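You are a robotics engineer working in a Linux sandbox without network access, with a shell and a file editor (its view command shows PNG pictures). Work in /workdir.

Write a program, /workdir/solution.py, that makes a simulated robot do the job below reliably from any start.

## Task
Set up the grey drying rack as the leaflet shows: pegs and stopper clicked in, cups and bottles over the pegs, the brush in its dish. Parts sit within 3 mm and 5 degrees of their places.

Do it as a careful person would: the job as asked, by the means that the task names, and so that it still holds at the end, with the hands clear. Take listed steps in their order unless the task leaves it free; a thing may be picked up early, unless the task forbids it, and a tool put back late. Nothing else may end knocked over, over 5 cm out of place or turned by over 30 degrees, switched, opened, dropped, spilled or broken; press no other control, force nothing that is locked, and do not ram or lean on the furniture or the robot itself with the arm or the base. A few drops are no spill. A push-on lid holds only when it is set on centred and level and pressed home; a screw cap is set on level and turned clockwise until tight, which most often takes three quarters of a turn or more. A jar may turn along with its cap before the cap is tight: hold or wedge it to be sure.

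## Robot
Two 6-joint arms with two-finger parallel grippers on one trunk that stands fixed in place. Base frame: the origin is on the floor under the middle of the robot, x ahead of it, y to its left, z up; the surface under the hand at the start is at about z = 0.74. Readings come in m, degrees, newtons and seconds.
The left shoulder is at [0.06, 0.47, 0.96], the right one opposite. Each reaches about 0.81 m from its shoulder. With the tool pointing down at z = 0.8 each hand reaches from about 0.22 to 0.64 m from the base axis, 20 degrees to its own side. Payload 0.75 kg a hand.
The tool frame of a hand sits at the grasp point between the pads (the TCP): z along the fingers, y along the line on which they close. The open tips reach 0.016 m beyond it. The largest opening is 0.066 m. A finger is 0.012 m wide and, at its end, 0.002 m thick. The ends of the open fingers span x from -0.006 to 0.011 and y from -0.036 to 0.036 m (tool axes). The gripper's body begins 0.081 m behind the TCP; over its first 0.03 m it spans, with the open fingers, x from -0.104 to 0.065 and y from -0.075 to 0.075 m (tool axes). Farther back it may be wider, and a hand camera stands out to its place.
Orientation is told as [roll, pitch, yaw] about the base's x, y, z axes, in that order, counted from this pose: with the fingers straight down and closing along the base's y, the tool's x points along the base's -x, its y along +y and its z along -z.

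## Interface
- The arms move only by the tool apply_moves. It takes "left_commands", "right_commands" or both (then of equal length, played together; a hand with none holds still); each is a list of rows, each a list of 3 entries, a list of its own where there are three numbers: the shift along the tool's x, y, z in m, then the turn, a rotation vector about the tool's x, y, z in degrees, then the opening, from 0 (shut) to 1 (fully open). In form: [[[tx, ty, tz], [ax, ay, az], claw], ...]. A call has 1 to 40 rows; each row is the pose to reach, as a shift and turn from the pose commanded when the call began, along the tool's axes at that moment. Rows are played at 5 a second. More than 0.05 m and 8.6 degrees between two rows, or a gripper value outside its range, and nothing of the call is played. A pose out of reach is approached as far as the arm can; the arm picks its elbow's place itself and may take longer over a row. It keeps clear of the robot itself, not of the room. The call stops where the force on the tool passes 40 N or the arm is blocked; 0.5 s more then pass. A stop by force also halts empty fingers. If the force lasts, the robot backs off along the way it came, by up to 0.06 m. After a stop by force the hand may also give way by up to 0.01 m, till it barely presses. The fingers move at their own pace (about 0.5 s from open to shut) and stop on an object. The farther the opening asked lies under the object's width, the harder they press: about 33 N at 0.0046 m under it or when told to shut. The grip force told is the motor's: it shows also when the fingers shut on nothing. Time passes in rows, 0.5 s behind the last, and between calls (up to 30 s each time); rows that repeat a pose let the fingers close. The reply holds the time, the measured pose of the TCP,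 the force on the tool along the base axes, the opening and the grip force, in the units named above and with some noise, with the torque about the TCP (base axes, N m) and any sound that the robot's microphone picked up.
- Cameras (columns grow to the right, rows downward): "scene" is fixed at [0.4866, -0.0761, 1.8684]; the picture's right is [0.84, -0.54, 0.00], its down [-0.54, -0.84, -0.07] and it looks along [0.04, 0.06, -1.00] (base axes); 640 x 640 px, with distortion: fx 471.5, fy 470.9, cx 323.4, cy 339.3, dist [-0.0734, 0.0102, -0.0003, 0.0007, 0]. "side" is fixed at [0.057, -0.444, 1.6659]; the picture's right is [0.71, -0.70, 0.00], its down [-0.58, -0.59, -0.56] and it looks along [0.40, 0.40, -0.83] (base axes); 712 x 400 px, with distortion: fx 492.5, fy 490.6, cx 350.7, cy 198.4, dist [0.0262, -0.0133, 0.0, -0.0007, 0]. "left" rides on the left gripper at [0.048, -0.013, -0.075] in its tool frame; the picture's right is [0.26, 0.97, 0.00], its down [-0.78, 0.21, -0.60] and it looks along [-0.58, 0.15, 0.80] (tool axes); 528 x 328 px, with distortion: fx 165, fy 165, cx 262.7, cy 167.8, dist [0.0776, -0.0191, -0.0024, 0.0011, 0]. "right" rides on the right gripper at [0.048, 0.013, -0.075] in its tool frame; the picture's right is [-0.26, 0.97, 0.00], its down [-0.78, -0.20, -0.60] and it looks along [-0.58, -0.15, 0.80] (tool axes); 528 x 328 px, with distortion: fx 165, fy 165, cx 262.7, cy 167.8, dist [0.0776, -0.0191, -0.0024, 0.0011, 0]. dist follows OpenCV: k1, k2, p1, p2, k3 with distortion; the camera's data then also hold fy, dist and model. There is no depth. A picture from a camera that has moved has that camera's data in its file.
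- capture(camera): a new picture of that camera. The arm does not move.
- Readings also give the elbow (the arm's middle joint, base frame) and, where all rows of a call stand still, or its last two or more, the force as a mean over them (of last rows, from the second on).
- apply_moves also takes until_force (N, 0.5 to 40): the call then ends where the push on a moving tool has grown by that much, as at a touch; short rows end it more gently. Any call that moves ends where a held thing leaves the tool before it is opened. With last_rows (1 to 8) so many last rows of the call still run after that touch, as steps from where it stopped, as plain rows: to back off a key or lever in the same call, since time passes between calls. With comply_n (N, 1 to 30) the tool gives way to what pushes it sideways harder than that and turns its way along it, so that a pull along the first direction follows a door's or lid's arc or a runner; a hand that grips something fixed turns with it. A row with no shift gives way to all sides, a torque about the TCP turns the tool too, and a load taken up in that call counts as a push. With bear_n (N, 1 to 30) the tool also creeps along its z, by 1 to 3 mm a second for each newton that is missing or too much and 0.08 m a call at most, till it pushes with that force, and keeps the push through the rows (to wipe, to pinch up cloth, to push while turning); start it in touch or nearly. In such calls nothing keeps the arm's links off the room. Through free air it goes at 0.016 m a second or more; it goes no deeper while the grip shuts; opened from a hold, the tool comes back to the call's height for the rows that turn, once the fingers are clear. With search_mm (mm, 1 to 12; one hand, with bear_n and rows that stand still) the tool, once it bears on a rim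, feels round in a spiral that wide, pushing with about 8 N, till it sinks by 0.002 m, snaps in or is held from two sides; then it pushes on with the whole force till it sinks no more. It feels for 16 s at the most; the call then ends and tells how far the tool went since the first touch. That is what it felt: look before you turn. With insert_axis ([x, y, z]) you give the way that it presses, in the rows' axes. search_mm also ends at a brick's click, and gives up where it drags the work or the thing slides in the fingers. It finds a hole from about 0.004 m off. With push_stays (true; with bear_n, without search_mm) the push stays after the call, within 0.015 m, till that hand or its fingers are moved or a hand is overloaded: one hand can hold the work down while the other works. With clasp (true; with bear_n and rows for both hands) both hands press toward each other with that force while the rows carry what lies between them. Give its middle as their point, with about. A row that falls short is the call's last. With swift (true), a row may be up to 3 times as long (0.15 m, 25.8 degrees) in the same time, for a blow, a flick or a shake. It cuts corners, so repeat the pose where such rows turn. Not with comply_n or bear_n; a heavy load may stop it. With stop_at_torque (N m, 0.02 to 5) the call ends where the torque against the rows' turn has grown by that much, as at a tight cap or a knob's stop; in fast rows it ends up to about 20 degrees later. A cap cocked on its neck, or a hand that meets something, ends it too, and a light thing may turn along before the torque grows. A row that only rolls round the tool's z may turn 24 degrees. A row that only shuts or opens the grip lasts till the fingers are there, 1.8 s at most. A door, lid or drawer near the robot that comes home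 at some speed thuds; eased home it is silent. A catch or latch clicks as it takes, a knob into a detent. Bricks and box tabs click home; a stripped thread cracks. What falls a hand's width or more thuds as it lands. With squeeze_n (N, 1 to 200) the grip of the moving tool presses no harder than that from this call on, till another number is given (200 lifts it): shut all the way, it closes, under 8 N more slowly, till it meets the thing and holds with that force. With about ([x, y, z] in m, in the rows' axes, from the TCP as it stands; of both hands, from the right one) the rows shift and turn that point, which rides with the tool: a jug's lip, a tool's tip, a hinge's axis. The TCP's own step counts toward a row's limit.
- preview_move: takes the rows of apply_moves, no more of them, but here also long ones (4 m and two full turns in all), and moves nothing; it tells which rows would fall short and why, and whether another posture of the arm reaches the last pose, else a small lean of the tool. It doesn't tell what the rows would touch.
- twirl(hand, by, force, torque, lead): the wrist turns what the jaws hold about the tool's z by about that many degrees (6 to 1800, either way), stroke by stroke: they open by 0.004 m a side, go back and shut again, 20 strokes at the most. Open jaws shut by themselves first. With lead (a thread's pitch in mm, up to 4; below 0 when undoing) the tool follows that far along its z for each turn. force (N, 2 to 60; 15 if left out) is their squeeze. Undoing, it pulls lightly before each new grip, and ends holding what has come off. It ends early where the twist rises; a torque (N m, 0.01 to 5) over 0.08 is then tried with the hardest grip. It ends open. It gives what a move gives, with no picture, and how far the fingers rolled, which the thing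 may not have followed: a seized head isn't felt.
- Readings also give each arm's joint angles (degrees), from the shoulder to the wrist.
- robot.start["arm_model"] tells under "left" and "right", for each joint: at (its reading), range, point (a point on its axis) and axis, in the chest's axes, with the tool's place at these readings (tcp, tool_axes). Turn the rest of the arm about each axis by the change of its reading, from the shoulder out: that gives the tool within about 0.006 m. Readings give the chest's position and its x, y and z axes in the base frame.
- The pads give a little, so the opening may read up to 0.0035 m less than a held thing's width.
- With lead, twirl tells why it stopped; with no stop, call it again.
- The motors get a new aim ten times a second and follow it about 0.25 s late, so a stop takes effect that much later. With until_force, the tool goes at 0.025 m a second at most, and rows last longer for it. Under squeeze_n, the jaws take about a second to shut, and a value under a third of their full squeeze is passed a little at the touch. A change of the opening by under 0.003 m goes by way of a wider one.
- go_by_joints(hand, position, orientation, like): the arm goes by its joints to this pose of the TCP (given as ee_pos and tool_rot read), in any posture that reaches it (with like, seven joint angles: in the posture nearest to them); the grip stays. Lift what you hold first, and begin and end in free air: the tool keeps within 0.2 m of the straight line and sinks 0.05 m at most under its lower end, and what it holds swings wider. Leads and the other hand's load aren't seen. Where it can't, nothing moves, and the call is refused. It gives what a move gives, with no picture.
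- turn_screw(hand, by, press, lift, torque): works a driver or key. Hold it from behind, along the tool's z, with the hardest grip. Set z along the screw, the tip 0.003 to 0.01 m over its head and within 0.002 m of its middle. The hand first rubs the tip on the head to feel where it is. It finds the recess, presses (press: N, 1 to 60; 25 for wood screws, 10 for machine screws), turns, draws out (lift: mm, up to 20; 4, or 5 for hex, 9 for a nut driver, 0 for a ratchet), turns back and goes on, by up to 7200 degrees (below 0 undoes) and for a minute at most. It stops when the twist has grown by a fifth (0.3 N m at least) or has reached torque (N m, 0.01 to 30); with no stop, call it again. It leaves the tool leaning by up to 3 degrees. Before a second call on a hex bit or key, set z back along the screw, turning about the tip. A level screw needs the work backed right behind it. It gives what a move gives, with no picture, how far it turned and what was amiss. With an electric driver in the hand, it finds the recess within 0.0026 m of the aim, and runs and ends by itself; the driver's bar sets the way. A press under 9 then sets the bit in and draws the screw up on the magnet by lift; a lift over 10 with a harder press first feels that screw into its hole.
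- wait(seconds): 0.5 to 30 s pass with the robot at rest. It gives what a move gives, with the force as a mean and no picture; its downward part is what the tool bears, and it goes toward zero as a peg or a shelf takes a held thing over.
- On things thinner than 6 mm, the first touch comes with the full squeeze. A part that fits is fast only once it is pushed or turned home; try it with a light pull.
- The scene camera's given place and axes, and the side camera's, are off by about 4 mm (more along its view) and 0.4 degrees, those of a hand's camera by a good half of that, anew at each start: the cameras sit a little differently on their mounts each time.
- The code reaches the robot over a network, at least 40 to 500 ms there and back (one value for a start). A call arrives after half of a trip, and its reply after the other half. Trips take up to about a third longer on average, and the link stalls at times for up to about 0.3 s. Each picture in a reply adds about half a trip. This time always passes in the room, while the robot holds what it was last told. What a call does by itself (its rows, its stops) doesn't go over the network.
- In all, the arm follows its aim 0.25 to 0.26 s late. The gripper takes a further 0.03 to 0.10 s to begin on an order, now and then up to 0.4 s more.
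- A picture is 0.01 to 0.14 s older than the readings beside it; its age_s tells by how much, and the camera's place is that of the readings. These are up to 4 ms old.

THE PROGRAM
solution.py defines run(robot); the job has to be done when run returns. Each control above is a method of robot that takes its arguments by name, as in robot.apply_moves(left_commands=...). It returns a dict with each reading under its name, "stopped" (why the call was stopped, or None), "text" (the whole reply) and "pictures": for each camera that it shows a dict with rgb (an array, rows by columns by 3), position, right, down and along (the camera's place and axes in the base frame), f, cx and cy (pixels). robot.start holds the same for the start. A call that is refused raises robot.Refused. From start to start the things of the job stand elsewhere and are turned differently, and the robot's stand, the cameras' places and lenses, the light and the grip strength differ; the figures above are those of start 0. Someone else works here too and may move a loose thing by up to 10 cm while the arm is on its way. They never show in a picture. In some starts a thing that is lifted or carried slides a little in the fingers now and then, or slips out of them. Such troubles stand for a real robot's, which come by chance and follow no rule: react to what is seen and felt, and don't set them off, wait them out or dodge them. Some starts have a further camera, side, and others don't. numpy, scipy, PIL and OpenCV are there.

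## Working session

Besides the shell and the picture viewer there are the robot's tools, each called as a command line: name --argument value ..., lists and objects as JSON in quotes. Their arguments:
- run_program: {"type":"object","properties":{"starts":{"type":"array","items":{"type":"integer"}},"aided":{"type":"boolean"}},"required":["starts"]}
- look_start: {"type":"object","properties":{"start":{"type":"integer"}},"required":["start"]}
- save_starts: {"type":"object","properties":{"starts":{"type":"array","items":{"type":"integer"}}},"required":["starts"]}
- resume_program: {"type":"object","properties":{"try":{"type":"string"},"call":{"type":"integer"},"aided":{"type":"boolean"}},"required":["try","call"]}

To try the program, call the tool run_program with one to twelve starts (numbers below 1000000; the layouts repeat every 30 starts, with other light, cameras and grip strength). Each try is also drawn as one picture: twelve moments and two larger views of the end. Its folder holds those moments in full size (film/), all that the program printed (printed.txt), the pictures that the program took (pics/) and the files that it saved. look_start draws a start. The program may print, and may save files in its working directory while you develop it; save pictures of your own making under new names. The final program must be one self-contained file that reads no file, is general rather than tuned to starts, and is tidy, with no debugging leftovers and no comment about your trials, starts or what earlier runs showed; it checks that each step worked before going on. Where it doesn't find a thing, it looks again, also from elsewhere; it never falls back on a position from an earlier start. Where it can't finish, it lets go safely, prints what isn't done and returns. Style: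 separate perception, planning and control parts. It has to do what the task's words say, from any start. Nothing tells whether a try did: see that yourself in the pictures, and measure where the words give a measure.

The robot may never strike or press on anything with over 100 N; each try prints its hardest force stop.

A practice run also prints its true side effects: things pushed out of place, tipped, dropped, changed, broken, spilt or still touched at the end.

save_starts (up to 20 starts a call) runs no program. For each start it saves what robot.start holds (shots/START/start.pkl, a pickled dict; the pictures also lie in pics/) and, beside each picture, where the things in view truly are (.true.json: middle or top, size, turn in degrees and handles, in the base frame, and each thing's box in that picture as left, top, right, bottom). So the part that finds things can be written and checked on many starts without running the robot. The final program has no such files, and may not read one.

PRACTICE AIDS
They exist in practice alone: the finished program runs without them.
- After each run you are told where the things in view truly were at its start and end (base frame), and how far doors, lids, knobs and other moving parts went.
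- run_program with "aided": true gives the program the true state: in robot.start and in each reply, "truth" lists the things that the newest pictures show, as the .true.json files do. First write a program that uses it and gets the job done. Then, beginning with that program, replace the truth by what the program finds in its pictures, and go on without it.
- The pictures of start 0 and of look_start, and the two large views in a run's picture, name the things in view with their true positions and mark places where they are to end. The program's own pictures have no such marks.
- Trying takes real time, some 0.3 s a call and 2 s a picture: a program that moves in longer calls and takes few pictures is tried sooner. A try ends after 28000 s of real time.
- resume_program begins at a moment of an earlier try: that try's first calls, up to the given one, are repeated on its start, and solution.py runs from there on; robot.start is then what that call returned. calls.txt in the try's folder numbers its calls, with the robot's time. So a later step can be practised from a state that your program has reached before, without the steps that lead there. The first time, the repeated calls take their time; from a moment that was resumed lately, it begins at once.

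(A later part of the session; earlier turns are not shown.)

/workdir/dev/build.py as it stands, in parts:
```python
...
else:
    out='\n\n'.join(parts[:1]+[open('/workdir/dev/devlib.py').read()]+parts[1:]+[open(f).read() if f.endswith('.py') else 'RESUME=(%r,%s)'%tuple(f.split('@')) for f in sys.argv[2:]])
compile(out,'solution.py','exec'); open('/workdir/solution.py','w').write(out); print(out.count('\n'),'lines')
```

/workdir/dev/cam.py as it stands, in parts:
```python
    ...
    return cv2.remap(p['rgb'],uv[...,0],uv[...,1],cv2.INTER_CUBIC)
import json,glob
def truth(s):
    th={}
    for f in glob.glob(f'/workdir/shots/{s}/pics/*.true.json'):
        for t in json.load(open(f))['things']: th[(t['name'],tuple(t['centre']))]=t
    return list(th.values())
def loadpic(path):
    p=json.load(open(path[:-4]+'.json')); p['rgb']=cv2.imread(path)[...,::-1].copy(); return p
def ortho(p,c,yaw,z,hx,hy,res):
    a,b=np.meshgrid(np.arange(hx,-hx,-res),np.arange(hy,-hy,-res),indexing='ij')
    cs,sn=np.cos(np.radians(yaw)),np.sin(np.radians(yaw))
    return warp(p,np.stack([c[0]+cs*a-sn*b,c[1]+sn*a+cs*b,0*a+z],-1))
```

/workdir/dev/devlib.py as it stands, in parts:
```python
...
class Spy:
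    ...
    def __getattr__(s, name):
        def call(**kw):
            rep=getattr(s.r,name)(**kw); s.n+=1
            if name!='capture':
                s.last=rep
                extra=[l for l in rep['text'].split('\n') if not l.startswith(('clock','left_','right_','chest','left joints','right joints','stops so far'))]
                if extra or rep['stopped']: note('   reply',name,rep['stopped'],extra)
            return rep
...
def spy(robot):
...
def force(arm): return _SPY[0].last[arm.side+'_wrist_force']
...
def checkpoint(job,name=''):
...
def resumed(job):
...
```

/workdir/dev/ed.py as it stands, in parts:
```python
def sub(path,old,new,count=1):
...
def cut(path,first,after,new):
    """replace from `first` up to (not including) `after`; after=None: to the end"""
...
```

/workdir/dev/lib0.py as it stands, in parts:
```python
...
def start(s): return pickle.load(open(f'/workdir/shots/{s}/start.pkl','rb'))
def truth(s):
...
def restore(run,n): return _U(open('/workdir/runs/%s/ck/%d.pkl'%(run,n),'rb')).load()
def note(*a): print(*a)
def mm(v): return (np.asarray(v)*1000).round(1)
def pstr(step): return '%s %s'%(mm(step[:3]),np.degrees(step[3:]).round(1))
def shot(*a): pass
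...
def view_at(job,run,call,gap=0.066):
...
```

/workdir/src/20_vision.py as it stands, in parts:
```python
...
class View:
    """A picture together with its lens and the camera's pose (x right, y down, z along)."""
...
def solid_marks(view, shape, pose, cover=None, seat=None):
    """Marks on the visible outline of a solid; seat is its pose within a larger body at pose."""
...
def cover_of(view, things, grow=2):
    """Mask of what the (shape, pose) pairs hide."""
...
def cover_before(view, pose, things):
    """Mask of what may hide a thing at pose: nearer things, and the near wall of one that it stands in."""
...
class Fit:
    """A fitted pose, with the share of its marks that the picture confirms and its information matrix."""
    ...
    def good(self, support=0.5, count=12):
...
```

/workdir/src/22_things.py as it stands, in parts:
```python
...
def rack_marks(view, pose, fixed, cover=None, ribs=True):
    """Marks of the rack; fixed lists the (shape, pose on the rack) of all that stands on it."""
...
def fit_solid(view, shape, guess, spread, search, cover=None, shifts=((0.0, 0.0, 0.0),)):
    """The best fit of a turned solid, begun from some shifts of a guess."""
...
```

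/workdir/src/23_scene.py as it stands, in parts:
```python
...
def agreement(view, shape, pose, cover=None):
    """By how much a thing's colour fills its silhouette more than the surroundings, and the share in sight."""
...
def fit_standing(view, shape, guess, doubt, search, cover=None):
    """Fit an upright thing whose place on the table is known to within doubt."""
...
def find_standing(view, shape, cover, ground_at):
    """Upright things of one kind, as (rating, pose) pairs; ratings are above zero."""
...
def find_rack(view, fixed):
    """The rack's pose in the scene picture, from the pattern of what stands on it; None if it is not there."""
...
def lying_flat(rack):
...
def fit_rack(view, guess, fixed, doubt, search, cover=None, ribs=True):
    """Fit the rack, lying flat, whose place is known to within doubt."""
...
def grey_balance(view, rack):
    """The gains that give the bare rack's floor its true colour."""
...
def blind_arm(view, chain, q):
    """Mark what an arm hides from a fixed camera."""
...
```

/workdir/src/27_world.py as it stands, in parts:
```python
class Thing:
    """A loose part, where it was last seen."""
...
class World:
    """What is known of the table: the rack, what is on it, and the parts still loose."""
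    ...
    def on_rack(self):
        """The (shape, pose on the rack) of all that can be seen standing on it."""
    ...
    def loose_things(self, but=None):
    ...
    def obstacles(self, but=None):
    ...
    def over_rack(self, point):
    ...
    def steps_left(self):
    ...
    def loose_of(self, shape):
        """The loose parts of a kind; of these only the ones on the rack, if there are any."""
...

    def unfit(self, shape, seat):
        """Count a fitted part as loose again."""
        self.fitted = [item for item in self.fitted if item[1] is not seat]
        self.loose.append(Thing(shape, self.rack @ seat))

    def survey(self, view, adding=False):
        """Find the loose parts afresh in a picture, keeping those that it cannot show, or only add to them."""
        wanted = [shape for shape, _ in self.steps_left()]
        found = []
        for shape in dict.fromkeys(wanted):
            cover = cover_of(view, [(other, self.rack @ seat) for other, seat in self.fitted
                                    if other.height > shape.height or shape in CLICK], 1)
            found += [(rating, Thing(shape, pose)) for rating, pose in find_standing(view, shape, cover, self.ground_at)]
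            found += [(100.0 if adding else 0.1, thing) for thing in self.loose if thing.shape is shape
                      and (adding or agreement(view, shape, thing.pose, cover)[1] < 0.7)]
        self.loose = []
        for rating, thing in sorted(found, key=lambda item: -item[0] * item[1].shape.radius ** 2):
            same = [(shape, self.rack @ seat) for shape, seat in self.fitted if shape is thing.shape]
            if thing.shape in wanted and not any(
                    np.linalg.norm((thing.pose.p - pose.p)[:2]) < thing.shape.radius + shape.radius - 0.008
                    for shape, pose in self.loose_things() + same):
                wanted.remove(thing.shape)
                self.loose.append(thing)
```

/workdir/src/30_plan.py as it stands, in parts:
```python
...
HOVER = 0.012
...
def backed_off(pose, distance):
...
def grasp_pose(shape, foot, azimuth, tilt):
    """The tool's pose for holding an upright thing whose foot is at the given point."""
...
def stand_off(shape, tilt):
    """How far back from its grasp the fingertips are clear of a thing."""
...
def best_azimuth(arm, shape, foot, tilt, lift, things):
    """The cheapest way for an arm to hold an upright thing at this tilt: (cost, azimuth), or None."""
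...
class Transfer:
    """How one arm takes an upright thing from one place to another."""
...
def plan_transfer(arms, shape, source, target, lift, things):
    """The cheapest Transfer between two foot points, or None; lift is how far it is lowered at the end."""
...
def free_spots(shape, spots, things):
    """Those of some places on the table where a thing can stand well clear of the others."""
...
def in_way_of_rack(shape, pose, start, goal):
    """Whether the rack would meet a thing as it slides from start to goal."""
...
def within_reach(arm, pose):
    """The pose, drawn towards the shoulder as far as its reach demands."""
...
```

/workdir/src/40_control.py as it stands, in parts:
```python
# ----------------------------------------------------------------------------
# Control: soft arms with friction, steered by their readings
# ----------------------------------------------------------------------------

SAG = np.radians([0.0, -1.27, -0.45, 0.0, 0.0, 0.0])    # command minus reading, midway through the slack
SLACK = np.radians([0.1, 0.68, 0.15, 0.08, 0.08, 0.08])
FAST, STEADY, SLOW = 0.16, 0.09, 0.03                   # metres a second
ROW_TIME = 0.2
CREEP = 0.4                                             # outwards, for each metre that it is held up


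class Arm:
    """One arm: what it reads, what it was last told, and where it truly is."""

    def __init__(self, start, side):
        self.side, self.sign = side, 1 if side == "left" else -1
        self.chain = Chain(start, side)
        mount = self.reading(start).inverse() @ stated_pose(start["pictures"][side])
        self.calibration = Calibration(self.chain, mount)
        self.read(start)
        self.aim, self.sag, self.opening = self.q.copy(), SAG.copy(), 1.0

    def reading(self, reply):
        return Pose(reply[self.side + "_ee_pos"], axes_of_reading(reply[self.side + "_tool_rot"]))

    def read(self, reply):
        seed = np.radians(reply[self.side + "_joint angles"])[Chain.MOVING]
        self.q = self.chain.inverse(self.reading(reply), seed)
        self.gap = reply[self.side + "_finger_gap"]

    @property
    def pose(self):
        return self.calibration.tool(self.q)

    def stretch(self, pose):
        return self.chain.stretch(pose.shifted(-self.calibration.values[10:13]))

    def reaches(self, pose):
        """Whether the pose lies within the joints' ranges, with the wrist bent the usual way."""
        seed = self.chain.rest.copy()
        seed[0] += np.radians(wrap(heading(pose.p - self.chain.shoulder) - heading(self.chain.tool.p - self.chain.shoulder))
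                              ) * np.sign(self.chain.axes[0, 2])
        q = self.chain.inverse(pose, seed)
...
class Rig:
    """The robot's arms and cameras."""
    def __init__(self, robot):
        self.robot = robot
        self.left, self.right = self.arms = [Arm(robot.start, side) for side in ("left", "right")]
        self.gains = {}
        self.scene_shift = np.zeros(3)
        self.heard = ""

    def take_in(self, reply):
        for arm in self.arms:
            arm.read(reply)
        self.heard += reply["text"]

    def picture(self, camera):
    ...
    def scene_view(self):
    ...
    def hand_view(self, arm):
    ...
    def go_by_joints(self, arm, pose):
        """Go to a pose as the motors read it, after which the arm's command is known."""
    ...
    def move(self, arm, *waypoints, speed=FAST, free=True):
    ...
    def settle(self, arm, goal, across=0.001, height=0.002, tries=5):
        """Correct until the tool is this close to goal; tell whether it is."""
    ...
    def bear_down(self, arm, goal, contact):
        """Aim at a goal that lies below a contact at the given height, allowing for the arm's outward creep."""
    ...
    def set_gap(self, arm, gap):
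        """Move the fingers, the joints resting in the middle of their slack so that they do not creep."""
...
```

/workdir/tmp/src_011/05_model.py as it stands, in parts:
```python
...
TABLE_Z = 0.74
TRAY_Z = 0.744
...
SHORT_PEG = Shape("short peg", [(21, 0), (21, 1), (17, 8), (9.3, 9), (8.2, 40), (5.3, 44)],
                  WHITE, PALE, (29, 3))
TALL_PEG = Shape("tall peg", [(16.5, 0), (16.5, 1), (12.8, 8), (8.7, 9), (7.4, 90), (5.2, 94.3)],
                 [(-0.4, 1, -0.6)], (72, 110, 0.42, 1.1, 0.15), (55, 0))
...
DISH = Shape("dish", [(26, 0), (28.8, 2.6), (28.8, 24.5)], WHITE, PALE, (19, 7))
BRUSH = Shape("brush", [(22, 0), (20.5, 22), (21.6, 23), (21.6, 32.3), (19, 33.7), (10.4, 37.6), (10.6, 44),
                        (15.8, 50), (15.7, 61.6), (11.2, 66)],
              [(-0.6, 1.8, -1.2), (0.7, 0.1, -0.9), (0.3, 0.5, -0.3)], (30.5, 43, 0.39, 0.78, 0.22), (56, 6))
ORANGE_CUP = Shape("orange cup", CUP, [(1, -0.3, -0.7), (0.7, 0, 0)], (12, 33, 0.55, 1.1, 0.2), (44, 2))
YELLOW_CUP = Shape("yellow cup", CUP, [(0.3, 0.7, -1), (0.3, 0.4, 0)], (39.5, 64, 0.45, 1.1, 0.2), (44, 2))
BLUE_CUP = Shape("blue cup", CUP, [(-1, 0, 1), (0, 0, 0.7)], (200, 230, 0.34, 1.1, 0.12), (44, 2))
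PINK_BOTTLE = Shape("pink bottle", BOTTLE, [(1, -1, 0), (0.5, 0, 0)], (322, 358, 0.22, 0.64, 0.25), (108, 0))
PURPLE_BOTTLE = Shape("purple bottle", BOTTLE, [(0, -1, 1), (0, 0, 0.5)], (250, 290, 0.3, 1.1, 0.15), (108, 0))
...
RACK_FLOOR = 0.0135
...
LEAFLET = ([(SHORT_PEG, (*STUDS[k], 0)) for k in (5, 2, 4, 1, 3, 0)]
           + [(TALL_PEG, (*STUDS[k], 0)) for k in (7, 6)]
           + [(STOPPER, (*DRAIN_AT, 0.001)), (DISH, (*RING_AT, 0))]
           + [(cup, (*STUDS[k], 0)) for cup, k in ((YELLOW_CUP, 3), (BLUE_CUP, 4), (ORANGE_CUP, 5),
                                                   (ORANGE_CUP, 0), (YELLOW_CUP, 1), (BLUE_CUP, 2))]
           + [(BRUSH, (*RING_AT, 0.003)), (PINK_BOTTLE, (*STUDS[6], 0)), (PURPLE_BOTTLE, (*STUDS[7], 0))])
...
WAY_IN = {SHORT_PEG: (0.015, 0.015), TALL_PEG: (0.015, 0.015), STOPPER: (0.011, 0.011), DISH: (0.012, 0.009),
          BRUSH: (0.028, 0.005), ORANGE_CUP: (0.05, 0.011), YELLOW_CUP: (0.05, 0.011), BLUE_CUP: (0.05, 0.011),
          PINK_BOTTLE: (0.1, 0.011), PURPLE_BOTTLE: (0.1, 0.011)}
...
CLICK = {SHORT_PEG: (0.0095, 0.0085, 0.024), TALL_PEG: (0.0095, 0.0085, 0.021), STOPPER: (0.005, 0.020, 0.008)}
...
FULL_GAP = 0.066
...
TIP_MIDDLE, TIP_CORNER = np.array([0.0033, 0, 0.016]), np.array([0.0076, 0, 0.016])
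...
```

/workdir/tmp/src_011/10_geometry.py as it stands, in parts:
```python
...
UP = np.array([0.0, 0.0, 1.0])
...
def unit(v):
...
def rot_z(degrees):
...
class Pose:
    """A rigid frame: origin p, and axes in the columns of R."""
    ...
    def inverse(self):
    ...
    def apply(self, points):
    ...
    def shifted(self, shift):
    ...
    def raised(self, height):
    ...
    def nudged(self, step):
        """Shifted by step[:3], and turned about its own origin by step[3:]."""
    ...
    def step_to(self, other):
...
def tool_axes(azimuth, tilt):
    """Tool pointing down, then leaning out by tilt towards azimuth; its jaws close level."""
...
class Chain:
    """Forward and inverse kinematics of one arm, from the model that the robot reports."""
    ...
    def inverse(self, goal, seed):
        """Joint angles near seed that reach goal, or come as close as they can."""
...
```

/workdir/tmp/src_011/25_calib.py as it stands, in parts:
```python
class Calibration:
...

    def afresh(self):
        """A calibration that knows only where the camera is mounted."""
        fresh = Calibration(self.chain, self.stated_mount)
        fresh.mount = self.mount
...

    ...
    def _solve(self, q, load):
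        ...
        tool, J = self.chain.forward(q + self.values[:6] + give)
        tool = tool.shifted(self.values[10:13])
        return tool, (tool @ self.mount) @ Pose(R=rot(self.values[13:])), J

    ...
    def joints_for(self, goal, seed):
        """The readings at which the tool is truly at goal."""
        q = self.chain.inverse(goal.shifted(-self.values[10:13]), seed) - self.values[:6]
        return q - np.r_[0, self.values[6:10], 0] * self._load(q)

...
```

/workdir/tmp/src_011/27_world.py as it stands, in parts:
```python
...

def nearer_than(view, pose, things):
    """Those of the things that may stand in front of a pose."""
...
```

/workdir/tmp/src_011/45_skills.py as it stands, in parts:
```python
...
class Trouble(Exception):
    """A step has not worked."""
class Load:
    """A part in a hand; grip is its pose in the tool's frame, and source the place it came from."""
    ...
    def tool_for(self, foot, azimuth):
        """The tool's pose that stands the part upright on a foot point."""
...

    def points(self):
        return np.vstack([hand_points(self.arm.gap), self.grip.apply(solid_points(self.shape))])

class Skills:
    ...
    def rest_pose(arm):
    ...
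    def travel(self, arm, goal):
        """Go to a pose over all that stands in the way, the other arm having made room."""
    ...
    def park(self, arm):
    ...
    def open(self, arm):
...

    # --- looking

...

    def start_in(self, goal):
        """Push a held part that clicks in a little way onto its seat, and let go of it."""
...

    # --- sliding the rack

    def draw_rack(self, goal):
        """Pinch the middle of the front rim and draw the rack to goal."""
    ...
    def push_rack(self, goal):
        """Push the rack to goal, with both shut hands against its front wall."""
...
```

```bash
cd /workdir && python - <<'E'
exec(open('dev/ed.py').read())
sub('27_world.py','if other.height > shape.height or shape in CLICK], 1)','if other.colour == shape.colour or other not in (SHORT_PEG, TALL_PEG, DISH)], 1)')
sub('27_world.py','''            same = [(shape, self.rack @ seat) for shape, seat in self.fitted if shape is thing.shape]
''','')
sub('27_world.py','self.loose_things() + same):','self.loose_things()):')
S='45_skills.py'
cut(S,'    # --- looking','    def start_in(','''    def centre_on_arms(self):
        """What both calibrations put down to the arms' bases is the scene camera's error: move it there."""
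        shift = np.mean([arm.calibration.base for arm in self.rig.arms], 0) * [1, 1, 0]
        for arm in self.rig.arms:
            arm.calibration.base[:] -= shift
        self.rig.scene_shift -= shift
        self.world.rack = self.world.rack.shifted(-shift)

    # --- looking

    def locate_rack(self):
        """Find the rack afresh in a scene picture, which is handed back."""
        world, view = self.world, self.rig.scene_view()
        fits = [fit_rack(view, guess, world.on_rack(), 0.01, 3, ribs=False)
                for guess in (world.rack, find_rack(view, world.on_rack())) if guess]
        fit = max(fits, key=lambda fit: fit.support, default=Fit(None))
        note("rack located", [(mm(fit.pose.p), round(fit.pose.yaw, 1), round(fit.support, 2)) for fit in fits])  # DEV
        if not fit.good(0.5):
            raise Trouble("the rack cannot be made out")
        world.rack = lying_flat(fit.pose)
        return view

    def look_for(self, shape):
        """The loose parts of a kind; if none is seen, it looks again with the hands away, then from the hands."""
        rig, world = self.rig, self.world
        world.survey(rig.scene_view())
        if not world.loose_of(shape):
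            for arm in rig.arms:
                self.park(arm)
            world.survey(rig.scene_view())
        for arm in rig.arms:
            for x, y, azimuth, tilt in ((0.24, 0.36, 0, -10), (0.52, 0.36, 0, 10), (0.26, 0.1, -60, 0), (0.45, 0.13, -30, 15)):
                if not world.loose_of(shape):
                    self.travel(arm, within_reach(arm, Pose([x, y * arm.sign, 0.96], tool_axes(azimuth * arm.sign, tilt))))
                    world.survey(rig.hand_view(arm), adding=True)
        if not world.loose_of(shape):
            raise Trouble(f"the {shape.name} is not in sight")
        return world.loose_of(shape)

    def sight_rack(self, view, doubt, hiding=()):
        """Refine the rack's place from a hand's picture if it shows enough of it, some things hiding a part."""
        world = self.world
        cover = cover_of(view, world.loose_things() + list(hiding), 3)
        if sum(map(len, rack_marks(view, world.rack, world.on_rack(), cover))) < 60:
            note("rack out of sight")  # DEV
            return
        fit = fit_rack(view, world.rack, world.on_rack(), doubt, int(4 + 600 * doubt), cover)
        note("rack seen", pstr(lying_flat(world.rack).step_to(fit.pose)), "%.2f" % fit.support, fit.count)  # DEV
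        shot("rack", view, rack_marks(view, fit.pose, world.on_rack(), cover))  # DEV
        if not fit.good(0.5, 25):
            raise Trouble("the rack is not where it was")
        world.rack = fit.pose

    def sight_standing(self, arm, thing, doubt, search):
        """Refine a standing thing's place from a hand's picture; tell by how much it has changed."""
        view, shape = self.rig.hand_view(arm), thing.shape
        cover = cover_before(view, thing.pose, self.world.obstacles(thing))
        fit = fit_standing(view, shape, thing.pose, doubt, search, cover)
        note("take", shape.name, mm(fit.pose.p - thing.pose.p), "%.2f" % fit.support, fit.count)  # DEV
        shot("take", view, [solid_marks(view, shape, fit.pose, cover)])  # DEV
        if not fit.good(0.45, 20):
            raise Trouble(f"the {shape.name} is not where it was")
        change, thing.pose = np.linalg.norm(fit.pose.p - thing.pose.p), fit.pose
        return change

    def sight_load(self):
        """Measure how the held part sits in the fingers, where it may have slid; the picture is handed back."""
        load = self.load
        arm, shape = load.arm, load.shape
        if not load.is_held():
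            raise Trouble(f"the {shape.name} is not in the hand")
        view, tool = self.rig.hand_view(arm), arm.pose
        guess = tool @ load.grip
        cover = cover_before(view, guess, [item for item in self.world.obstacles() if item[0] in (DISH, RING)])
        fit = fit_solid(view, shape, guess, [0.0015, 0.0015, 0.002, 0.02, 0.02, 1e-4], 4, cover)
        if not fit.good(0.8, 20):
            slides = [tool.R @ [x, 0, z] for x in (0, -0.006, 0.006) for z in (0, -0.005, 0.005, 0.011)]
            slid = fit_solid(view, shape, guess, [0.003] * 3 + [0.08, 0.08, 1e-4], 6, cover, slides)
            fit = slid if slid.support > fit.support + 0.12 else fit
        note("held", pstr(guess.step_to(fit.pose)), "%.2f" % fit.support, fit.count, "gap", mm(arm.gap))  # DEV
        shot("held", view, [solid_marks(view, shape, fit.pose, cover)])  # DEV
        if fit.good(0.45, 20):
            load.grip = tool.inverse() @ fit.pose
        return view

    def inspect(self, thing, plan):
        """Measure a part that stands on the rack, from where a plan would grip it; give its fit on the rack."""
        world, arm, shape = self.world, plan.arm, thing.shape
        post = backed_off(grasp_pose(shape, thing.pose.p, plan.put_azimuth, plan.tilt), stand_off(shape, plan.tilt))
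        if np.linalg.norm(arm.pose.step_to(post) * [1, 1, 1, 0.1, 0.1, 0.1]) > 0.02:
            self.travel(arm, post)
        view, seat = self.rig.hand_view(arm), world.rack.inverse() @ thing.pose
        self.sight_rack(view, 0.003, [(shape, thing.pose.raised(0.003))])
        place = world.rack @ Pose(seat.p)
        cover = cover_before(view, place, world.obstacles(thing))
        fit = fit_solid(view, shape, place, [0.003, 0.003, 0.0003, 1e-4, 1e-4, 1e-4], 6, cover)
        askew = fit_solid(view, shape, place, [0.003, 0.003, 0.003, 0.06, 0.06, 1e-4], 8, cover, np.outer([0, 0.004, 0.008], UP))
        note("inspect", shape.name, pstr(place.step_to(fit.pose)), "%.2f" % fit.support, "| free", pstr(place.step_to(askew.pose)), "%.2f" % askew.support)  # DEV
        if askew.support > fit.support + 0.15:
            fit = askew
        shot("result", view, [solid_marks(view, shape, fit.pose, cover)])  # DEV
        thing.pose, fit.pose = fit.pose, world.rack.inverse() @ fit.pose
        return fit

    # --- taking and putting

    def take(self, thing, plan):
        """Grip a standing thing."""
        rig, arm, shape = self.rig, plan.arm, thing.shape
        back = stand_off(shape, plan.tilt)

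        def grasp():
            return grasp_pose(shape, thing.pose.p, plan.take_azimuth, plan.tilt)

        self.open(arm)
        self.travel(arm, backed_off(grasp(), back))
        if self.sight_standing(arm, thing, 0.01, 14) > 0.006:
            self.move(arm, backed_off(grasp(), back), speed=STEADY)
            self.sight_standing(arm, thing, 0.005, 8)
        play = (FULL_GAP - shape.grip_width) / 2
        rig.settle(arm, backed_off(grasp(), back), max(play / 4, 0.0015), 0.005)
        self.move(arm, backed_off(grasp(), 0.002), speed=SLOW)
        if self.sight_standing(arm, thing, 0.002, 5) > 0.005:
            raise Trouble(f"the {shape.name} has moved")
        rig.settle(arm, grasp(), 0.0014, 0.002, 3)
        note("at grasp", pstr(grasp().step_to(arm.pose)))  # DEV
        rig.set_gap(arm, 0.0)
        note("gap", mm(arm.gap), "expected", mm(shape.grip_width), pstr(grasp().step_to(arm.pose)))  # DEV
        if not -0.006 < arm.gap - shape.grip_width < 0.004:
            raise Trouble(f"the fingers have not closed on the {shape.name}")
        grip = arm.pose.inverse() @ thing.pose
        grip.p[1] -= (grip.p + shape.grip_height * grip.axis)[1]
        self.world.loose.remove(thing)
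        self.load = Load(plan, shape, grip, thing.pose.p)

    def lift_clear(self):
        """Lift the held part off the table, or clear of what it may stand over on the rack."""
        load = self.load
        foot = load.arm.pose.apply(load.grip.p)
        height = TRAY_Z + 0.02
        if self.world.over_rack(foot):
            height = TABLE_Z + RACK_FLOOR + WAY_IN[load.shape][0] + HOVER
        if foot[2] < height:
            self.move(load.arm, within_reach(load.arm, load.arm.pose.raised(height - foot[2])), speed=STEADY)

    def aim_at(self, seat, doubt):
        """Measure the held part against the rack; give the tool's pose that puts it on its seat."""
        load = self.load
        self.sight_rack(self.sight_load(), doubt, [(load.shape, load.arm.pose @ load.grip)])
        return load.tool_for(self.world.rack.apply(seat.p), load.plan.put_azimuth)

    def bring_over(self, seat):
        """Carry the held part over its seat and lower it until it is nearly there."""
        load = self.load
        arm, (lift, near) = load.arm, WAY_IN[load.shape]
        self.travel(arm, load.tool_for(self.world.rack.apply(seat.p), load.plan.put_azimuth).raised(lift + HOVER))
        goal = self.aim_at(seat, 0.004)
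        self.move(arm, Pose([*goal.p[:2], arm.pose.p[2]], goal.R), goal.raised(near), speed=2 * SLOW)

    def set_down(self, goal, across=0.0008):
        """Lower the held part until the tool is at goal, let go and draw back; the part is handed back."""
        rig, load = self.rig, self.load
        arm = load.arm
        rig.settle(arm, goal.raised(0.002), across, 0.0012)
        note("set down", pstr(goal.step_to(arm.pose)), force(arm))  # DEV
        if arm.pose.p[2] > goal.p[2] + 0.0015:
            rig.move(arm, goal.raised(0.0005), speed=SLOW, free=False)
            note("set down", pstr(goal.step_to(arm.pose)), force(arm))  # DEV
        if not load.is_held():
            raise Trouble(f"the {load.shape.name} is not in the hand")
        self.open(arm)
        note("released", pstr(goal.step_to(arm.pose)))  # DEV
        thing, self.load = Thing(load.shape, Pose(goal.apply(load.grip.p))), None
        self.world.loose.append(thing)
        self.move(arm, backed_off(arm.pose, stand_off(load.shape, load.plan.tilt)), speed=2 * SLOW)
        return thing

    def put_on_table(self, foot, azimuth):
        load = self.load
        self.lift_clear()
        self.travel(load.arm, load.tool_for(foot, azimuth).raised(HOVER + 0.008))
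        self.sight_load()
        self.set_down(load.tool_for(foot, azimuth), 0.004)

''')
cut(S,'    def start_in(','    # --- sliding the rack','''    def start_in(self, seat):
        """Push a held part that clicks in a little way onto its seat and let go; None if it does not go on."""
        rig, load = self.rig, self.load
        arm, started = load.arm, CLICK[load.shape][0]
        goal = self.aim_at(seat, 0.002)
        rig.settle(arm, goal.raised(WAY_IN[load.shape][1]), 0.001, 0.003)
        for depth in (0.0025, 0.0055, 0.0085):
            rig.bear_down(arm, goal.raised(started - depth), goal.p[2] + started)
            note("started", pstr(goal.step_to(arm.pose)), force(arm))  # DEV
            if not load.is_held():
                raise Trouble(f"the {load.shape.name} is not in the hand")
            if arm.pose.p[2] < goal.p[2] + started:
                rig.set_gap(arm, load.shape.grip_width + 0.009)
                thing, self.load = Thing(load.shape, self.world.rack @ seat), None
                self.world.loose.append(thing)
                return thing
        self.move(arm, goal.raised(WAY_IN[load.shape][1] + 0.003), speed=SLOW)
        return None

    def press_home(self, shape, foot, plan, offset):
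        """Press a started part in with the fingertips, on its flange or its top; give how high they stopped."""
        rig, arm, (started, ledge, gap) = self.rig, plan.arm, CLICK[shape]
        R = tool_axes(plan.put_azimuth, plan.tilt)
        home = Pose(foot + offset + ledge * UP - R @ TIP_CORNER, R)
        if arm.opening == 1:
            rig.set_gap(arm, shape.grip_width + 0.009)
        rig.settle(arm, home.raised(started + 0.005), 0.002, 0.003)
        rig.set_gap(arm, gap)
        bias = np.zeros(3)
        for depth in (-0.003, 0.002, 0.007, 0.011, 0.015, 0.019, 0.023):
            stopped = rig.bear_down(arm, home.raised(-depth).shifted(bias), min(arm.pose.p[2], home.p[2] + 0.007))
            miss = home.step_to(arm.pose)
            note("press", mm(depth), mm(bias), pstr(miss), force(arm), mm(arm.gap))  # DEV
            if stopped or rig.clicked or np.hypot(*miss[:2]) > 0.005 or miss[2] < -0.003:
                break
            bias[:2] -= 0.5 * miss[:2]
        rig.move(arm, home.raised(0.008), speed=2 * SLOW)
        self.open(arm)
        self.move(arm, backed_off(grasp_pose(shape, foot, plan.put_azimuth, plan.tilt), stand_off(shape, plan.tilt)), speed=STEADY)
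        return miss[2]

''')
sub(S,'''    def points(self):
''','''    def is_held(self):
        return self.arm.gap > 0.5 * self.shape.grip_width

    def points(self):
''')
sub('40_control.py','''        self.heard = ""
''','''        self.clicked = False
''')
sub('40_control.py','''        self.heard += reply["text"]
''','''        self.clicked |= any(line.startswith("heard") and ("snap" in line or "click" in line)
                            for line in reply["text"].splitlines())
''')
sub('25_calib.py','''    def afresh(self):''','''    @property
    def base(self):
        return self.values[10:13]

    def afresh(self):''')
sub('25_calib.py','tool.shifted(self.values[10:13])','tool.shifted(self.base)')
sub('25_calib.py','goal.shifted(-self.values[10:13])','goal.shifted(-self.base)')
sub('40_control.py','-self.calibration.values[10:13]','-self.calibration.base')
open('src/50_job.py','w').write('''# ----------------------------------------------------------------------------
# The job
# ----------------------------------------------------------------------------

WORK_PLACE = Pose([0.39, -0.005, TABLE_Z + RACK_FLOOR])
MIDDLE_SPOTS = [(0.29, y) for y in (0.0, -0.04, 0.04, -0.07, 0.07)]
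SIDE_SPOTS = [(0.31, 0.29), (0.31, 0.39), (0.26, 0.26), (0.33, 0.48)]
TOLERANCES = (0.0016, 0.0018, 0.002, 0.0023)
TRIES = 6


class Job:
    def __init__(self, robot):
        self.rig, self.world = Rig(robot), World()
        self.skills = Skills(self.rig, self.world)
        self.rack_home = None

    def do(self):
        if self.rack_home: return self.go_on()  # DEV
        self.get_ready()
        checkpoint(self, "ready")  # DEV
        for shape in (DISH, BRUSH):
            self.persist(self.ferry, shape)
        self.go_on()  # DEV

    def go_on(self):  # DEV
        self.assemble()
        report(self, "assembled")  # DEV
        self.check_all()
        checkpoint(self, "checked")  # DEV
        report(self, "checked")  # DEV
        self.persist(self.return_rack)
        report(self, "returned")  # DEV

    # --- when things go wrong

    def persist(self, step, *arguments):
        """Do a step, clearing up and trying again if it goes wrong."""
        for tries_left in range(TRIES - 1, -1, -1):
            try:
                return step(*arguments)
            except Trouble as trouble:
                note("TROUBLE", trouble)  # DEV
                print("trouble:", trouble)  # DEV
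                if not tries_left:
                    raise
                self.recover()

    def recover(self):
        """Free the hands, take them out of the way and find the rack and the parts again."""
        for _ in range(3):
            try:
                self.free_hands()
                self.world.survey(self.skills.locate_rack())
                return
            except Trouble as trouble:
                note("TROUBLE in recovery", trouble)  # DEV
                continue

    def free_hands(self):
        skills, load = self.skills, self.skills.load
        if load and load.is_held():
            places = [load.source] * (not self.world.over_rack(load.source)) + self.side_spots(load.shape, load.arm)
            for foot in places:
                way = best_azimuth(load.arm, load.shape, foot, load.plan.tilt, 0.03, self.world.obstacles())
                if way:
                    skills.put_on_table(foot, way[1])
                    break
            else:
                skills.put_on_table(load.source, load.plan.take_azimuth)
        skills.load = None
        for arm in self.rig.arms:
            if arm.pose.p[2] < 0.9:
                skills.open(arm)
                skills.move(arm, backed_off(arm.pose, 0.04), speed=STEADY)
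            skills.park(arm)
            skills.open(arm)

    # --- getting ready

    def get_ready(self):
        rig, skills = self.rig, self.skills
        for arm in rig.arms:
            rig.go_by_joints(arm, skills.rest_pose(arm))
        self.persist(self.first_look)
        for arm in rig.arms:
            self.persist(skills.find_fingers, arm)
            self.persist(skills.calibrate, arm)
        skills.centre_on_arms()
        self.rack_home = self.world.rack

    def first_look(self):
        view = self.skills.locate_rack()
        self.rig.gains["scene"] = grey_balance(view, self.world.rack)
        self.world.survey(self.rig.scene_view())

    def choose(self, things, targets, lift, arms):
        """Of some things the one easiest to bring to one of some foot points: (thing, target, plan)."""
        best = None
        for thing, target in ((thing, target) for thing in things for target in targets):
            plan = plan_transfer(arms, thing.shape, thing.pose.p, target, lift, self.world.obstacles(thing))
            if plan and (not best or plan.cost < best[2].cost):
                best = thing, target, plan
            if best and best[2].cost < 2:
                break
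        if not best:
            raise Trouble(f"there is no way to move the {things[0].shape.name}")
        note("PLAN", best[0].shape.name, mm(best[0].pose.p), best[2].arm.side, best[2].tilt, round(best[2].take_azimuth), round(best[2].put_azimuth), "cost %.1f" % best[2].cost)  # DEV
        return best

    def side_spots(self, shape, arm):
        return free_spots(shape, [(x, y * arm.sign) for x, y in SIDE_SPOTS], self.world.loose_things())

    def set_aside(self, thing, spots, arm):
        thing, foot, plan = self.choose([thing], spots, 0.03, [arm])
        self.skills.take(thing, plan)
        self.skills.put_on_table(foot, plan.put_azimuth)

    def ferry(self, shape):
        """Pass a part across the table to the right arm, which alone can reach its place on the rack."""
        rig = self.rig
        for _ in range(4):
            thing = self.skills.look_for(shape)[0]
            if thing.pose.p[1] < -0.2:
                return
            if thing.pose.p[1] > 0.1:
                self.set_aside(thing, free_spots(shape, MIDDLE_SPOTS, self.world.loose_things(thing)), rig.left)
            else:
                self.set_aside(thing, self.side_spots(shape, rig.right), rig.right)
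        raise Trouble(f"the {shape.name} cannot be brought across")

    def fetch_rack(self):
        """Draw the rack to where both arms reach all of it, first taking things out of its way."""
        world, rig = self.world, self.rig
        world.survey(rig.scene_view())
        for thing in list(world.loose):
            if in_way_of_rack(thing.shape, thing.pose, world.rack, WORK_PLACE):
                arm = rig.left if thing.shape in CLICK else rig.right
                self.set_aside(thing, self.side_spots(thing.shape, arm), arm)
        self.skills.draw_rack(WORK_PLACE)
        if np.linalg.norm(world.rack.p - WORK_PLACE.p) > 0.025:
            raise Trouble("the rack has not come along")

    # --- fitting the parts

    def assemble(self):
        while self.world.steps_left():
            checkpoint(self, "step %d" % len(self.world.fitted))  # DEV
            self.persist(self.fit_part, *self.world.steps_left()[0])

    def fit_part(self, shape, seat):
        world, skills = self.world, self.skills
        if np.linalg.norm(world.rack.p - WORK_PLACE.p) > 0.025 and all(part in CLICK for part, _ in world.fitted):
            self.fetch_rack()
        foot = world.rack.apply(seat.p)
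        for thing in world.loose_of(shape):
            if shape not in CLICK and np.linalg.norm((thing.pose.p - foot)[:2]) < 0.006:
                return self.set_right(thing, seat, None, TOLERANCES[2:])
        thing, _, plan = self.choose(skills.look_for(shape), [foot], WAY_IN[shape][0] + HOVER, self.rig.arms)
        skills.take(thing, plan)
        skills.lift_clear()
        skills.bring_over(seat)
        if shape in CLICK:
            self.click_in(shape, seat, plan)
        else:
            self.set_right(skills.set_down(skills.aim_at(seat, 0.002)), seat, plan, TOLERANCES)

    def click_in(self, shape, seat, plan):
        world, skills = self.world, self.skills
        self.rig.clicked = False
        thing = skills.start_in(seat) or skills.start_in(seat) or skills.start_in(seat)
        if not thing:
            raise Trouble(f"the {shape.name} does not go on")
        offset = np.zeros(3)
        for _ in range(4):
            height = skills.press_home(shape, world.rack.apply(seat.p), plan, offset)
            if not self.rig.clicked:
                fit = skills.inspect(thing, plan)
                if not fit.good(0.4, 20):
                    raise Trouble(f"the {shape.name} is not on its place")
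                offset = -0.003 * unit(thing.pose.axis * [1, 1, 0])
            if self.rig.clicked or (abs(height) < 0.001 and fit.pose.lean < 1 and np.linalg.norm(fit.pose.p - seat.p) < 0.001):
                return world.fit(thing, seat)
        raise Trouble(f"the {shape.name} does not click in")

    def set_right(self, thing, seat, plan, tolerances):
        """Check a part that stands at its seat, and shift it until it sits right."""
        world, skills, shape = self.world, self.skills, thing.shape
        if not plan or plan.tilt > 30 or shape.height > 0.1:
            plan = self.choose([thing], [thing.pose.p], 0.005, self.rig.arms)[2]
        for tolerance in tolerances:
            fit = skills.inspect(thing, plan)
            note("RESULT", shape.name, mm(fit.pose.p - seat.p), "lean %.1f" % fit.pose.lean)  # DEV
            if not fit.good(0.4, 20):
                raise Trouble(f"the {shape.name} is not on its place")
            miss = fit.pose.p - seat.p
            if np.hypot(*miss[:2]) < tolerance and miss[2] < 0.002 and fit.pose.lean < 3:
                return world.fit(thing, Pose([*fit.pose.p[:2], seat.p[2]]))
            skills.take(thing, Transfer(0, plan.arm, plan.tilt, [plan.put_azimuth] * 2))
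            skills.move(plan.arm, plan.arm.pose.raised(0.005), speed=SLOW)
            thing = skills.set_down(skills.aim_at(seat, 0.0015))
        raise Trouble(f"the {shape.name} does not sit right")

    def check_all(self):
        """Look once more at each part that only stands on the rack, in case a later one has shifted it."""
        world = self.world
        for shape, seat in [(shape, seat) for shape, seat in world.fitted if shape not in CLICK and shape is not DISH]:
            world.unfit(shape, seat)
            self.assemble()

    def return_rack(self):
        self.skills.push_rack(Pose(self.rack_home.p - [0.01, 0, 0], rot_z(self.rack_home.yaw / 2)))
        if np.linalg.norm(self.world.rack.p - self.rack_home.p) > 0.035:
            raise Trouble("the rack is not back in its place")


def run(robot):
    robot = spy(robot)  # DEV
    job = Job(robot)
    job = resumed(job)  # DEV
    try:
        job.do()
    except Trouble as trouble:
        job.recover()
        print(f"Stopped, because {trouble}.")
        print("Not done:", ", ".join(shape.name for shape, _ in job.world.steps_left()) or "putting the rack back")
''')
sub('27_world.py','''    def unfit(self, shape, seat):''','''    def fit(self, thing, seat):
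        self.loose.remove(thing)
        self.fitted.append((thing.shape, seat))

    def unfit(self, shape, seat):''')
s=open('src/27_world.py').read()
if 'def nearer_than' in s: print('nearer_than still there')
open('dev/devlib.py','a').write('''

import json
def truth_errors(things):
    """Errors of parts in the rack's frame, from a truth list."""
    rack=[t for t in things if 'rack' in t['name']]
    if not rack: return 'no rack'
    R=Pose([*rack[0]['centre'][:2],0],rot_z(rack[0]['yaw']+90)); seats=np.array([p for _,p in LEAFLET])[:,:2]
    near=lambda t,R:(lambda d:d[np.argmin(np.linalg.norm(d,axis=1))])(R.inverse().apply(t['centre'])[:2]-seats)
    pegs=[t for t in things if 'peg' in t['name'] and np.linalg.norm(near(t,R))<0.006]
    for _ in range(3):
        if len(pegs)>2:
            x=least_squares(lambda x:np.r_[np.ravel([near(t,R.nudged(np.r_[x[:2],0,0,0,x[2]])) for t in pegs]),(R.p[:2]+x[:2]-rack[0]['centre'][:2])],np.zeros(3)).x
            R=R.nudged(np.r_[x[:2],0,0,0,x[2]])
    return 'rack %s %.1f | '%(mm(R.p[:2]),R.yaw)+' '.join('%s%s%s'%(t['name'].split()[0][:3],mm(near(t,R)),'' if not t['tilt'] else 'T%d'%t['tilt']) for t in things if 'rack' not in t['name'] and t not in pegs)
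def report(job,name):
    if 'truth' not in _SPY[0].start: return
    for a in job.rig.arms: job.skills.park(a)
    t=truth_errors(_SPY[0].capture(camera='scene')['truth']); note('TRUTH',name,t)
''')
sub('/workdir/dev/devlib.py','''            if name!='capture':''','''            if name=='capture' and 'truth' in rep:
                with open('truth.jsonl','a') as f: print(json.dumps([s.n,rep['truth']]),file=f)
            if name!='capture':''')
E
cat > tmp/sc.py <<'E'
exec(open('dev/lib0.py').read())
import time
M={'yellow':YELLOW_CUP,'blue':BLUE_CUP,'orange':ORANGE_CUP,'pink':PINK_BOTTLE,'purple':PURPLE_BOTTLE,'white':DISH,'round':BRUSH,'short':SHORT_PEG}
for s in range(30):
    st=start(s); v=View(st['pictures']['scene']); t0=time.time(); w=World()
    for h in('left','right'): ch=Chain(st,h); blind_arm(v,ch,ch.rest)
    t=[t for t in truth(s) if 'rack' in t['name']][0]
    r=find_rack(v,w.on_rack())
    if r is None: print(s,'no rack'); continue
    f=fit_rack(v,r,w.on_rack(),.01,3,ribs=False); b=v.blind; v=View(st['pictures']['scene'],gains=grey_balance(v,f.pose)); v.blind=b
    w.rack=lying_flat(f.pose); w.survey(v); off=f.pose.p[:2]-t['centre'][:2]; bad=[]
    T=[(M[t['name'].split()[0]],np.array(t['centre'])) for t in truth(s) if t['name'].split()[0] in M]
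    for x in w.loose:
        if x.shape in M.values() and min([np.linalg.norm(x.pose.p[:2]-off-c[:2]) for sh,c in T if sh is x.shape] or [1])>0.008: bad.append((x.shape.name,mm(x.pose.p[:2]).tolist()))
    miss=[sh.name for sh,c in T if not any(x.shape is sh and np.linalg.norm(x.pose.p[:2]-off-c[:2])<.008 for x in w.loose) and agreement(v,sh,Pose([*(c[:2]+off),TRAY_Z]))[1]>.8]
    print(s,mm(r.p-f.pose.p)[:2],'%.1f s%.2f'%(f.pose.yaw-t['yaw']-90,f.support),len(w.loose),'extra',bad,'miss',miss,'t%.1f'%(time.time()-t0))
for s,pic in ((3,'093'),(6,'093')):
    j=restore('011_start%d'%s,44); v=View(load(f'runs/011_start{s}/pics/{pic}_scene'),gains=j.rig.gains['scene'])
    print([(round(r,2),mm(p.p[:2])) for r,p in find_standing(v,DISH,0*v.blind,j.world.ground_at)])
for run,ck,call in (('011_start5',333,371),('011_start5',842,862),('011_start7',626,738)):
    j=restore(run,ck); v=view_at(j,run,call); r=find_rack(v,j.world.on_rack()); f=fit_rack(v,r,j.world.on_rack(),.01,3,ribs=False); print(mm(r.p),r.yaw,mm(f.pose.p),f.pose.yaw,f.support)
E
python tmp/sc.py
```

```text
0 [-3.1 -1.2] -0.0 s0.96 15 extra [] miss [] t1.6
1 [-0.3 -2. ] -0.3 s0.83 14 extra [('short peg', [553.9, 289.2])] miss [] t1.3
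2 [-1.8 -0.3] -0.1 s0.72 17 extra [('short peg', [516.1, 253.7])] miss [] t1.3
3 [-0.2 -2.7] 0.3 s0.81 12 extra [] miss [] t1.7
4 [-2.3  0.9] -0.2 s0.66 18 extra [('short peg', [511.5, 294.2])] miss [] t1.6
5 [1.3 1.7] 0.2 s0.70 12 extra [] miss [] t1.2
6 [-0.9 -0.3] -0.7 s0.82 18 extra [('short peg', [513.6, 250.9])] miss [] t1.6
7 [ 0.8 -0.8] 0.4 s0.70 14 extra [] miss [] t1.4
8 [1.6 3.2] 0.2 s0.78 15 extra [('short peg', [519.6, 269.0])] miss [] t1.7
9 [-2.6 -1. ] 0.2 s0.72 15 extra [] miss [] t1.3
10 [ 0.7 -0.8] -0.2 s0.75 18 extra [('short peg', [515.8, 252.7])] miss [] t1.1
11 [-0.8  0.5] 0.3 s0.83 11 extra [] miss [] t1.0
12 [-0.3 -2.1] 0.5 s0.76 12 extra [] miss [] t1.0
13 [-2.3 -2.2] -0.5 s0.73 18 extra [('short peg', [542.0, 290.7])] miss [] t1.5
14 [ 2.1 -1.3] -0.2 s0.77 13 extra [] miss [] t1.2
15 [-0.  -0.5] -0.4 s0.74 15 extra [] miss [] t1.0
16 [-0.2 -1.3] 0.2 s0.81 16 extra [('short peg', [511.4, 268.3])] miss [] t1.1
17 [-1.2 -0.1] -0.1 s0.72 10 extra [] miss [] t0.9
18 [-2.  -4.4] -0.4 s0.82 13 extra [('short peg', [515.8, 255.3])] miss [] t1.3
19 [1.7 0.2] 0.0 s0.76 11 extra [] miss [] t1.1
20 [2.  0.2] -0.1 s0.78 17 extra [('short peg', [500.5, 252.2])] miss [] t1.3
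21 [-0.1  0.3] 0.4 s0.80 13 extra [('short peg', [530.9, 247.2])] miss [] t1.3
22 [-1.5  2. ] 0.1 s0.86 15 extra [('short peg', [502.2, 281.1])] miss [] t1.7
23 [-2.1  0.9] -0.2 s0.71 18 extra [('short peg', [523.9, 308.6])] miss [] t1.6
24 [-2.   1.4] -0.6 s0.76 17 extra [('short peg', [504.0, 253.1])] miss [] t1.4
25 [0.3 2. ] 0.3 s0.87 10 extra [] miss [] t1.0
26 [-2.6 -1.3] 0.6 s0.85 13 extra [('short peg', [651.5, 302.0])] miss [] t1.2
27 [-0.8 -2. ] 0.2 s0.79 19 extra [('short peg', [508.5, 262.6])] miss [] t1.3
28 [ 3.6 -0.1] 0.1 s0.84 13 extra [('short peg', [519.5, 262.0])] miss [] t1.1
29 [-0.5 -2.2] -0.0 s0.79 9 extra [] miss [] t1.2
[(0.77, array([223.2,  56.1]))]
[(0.71, array([338.2,  72.9]))]
[386.    8.  753.5] 4.0 [391.7   5.  753.3] 3.6885782909057 0.8459595959595959
[386.    8.  753.5] 4.0 [391.2   4.9 753.5] 3.773083175472946 0.6701208981001727
[389.    5.  753.5] 6.000000000000001 [394.6   5.6 753.6] 3.858352877866119 0.7467320261437909
```

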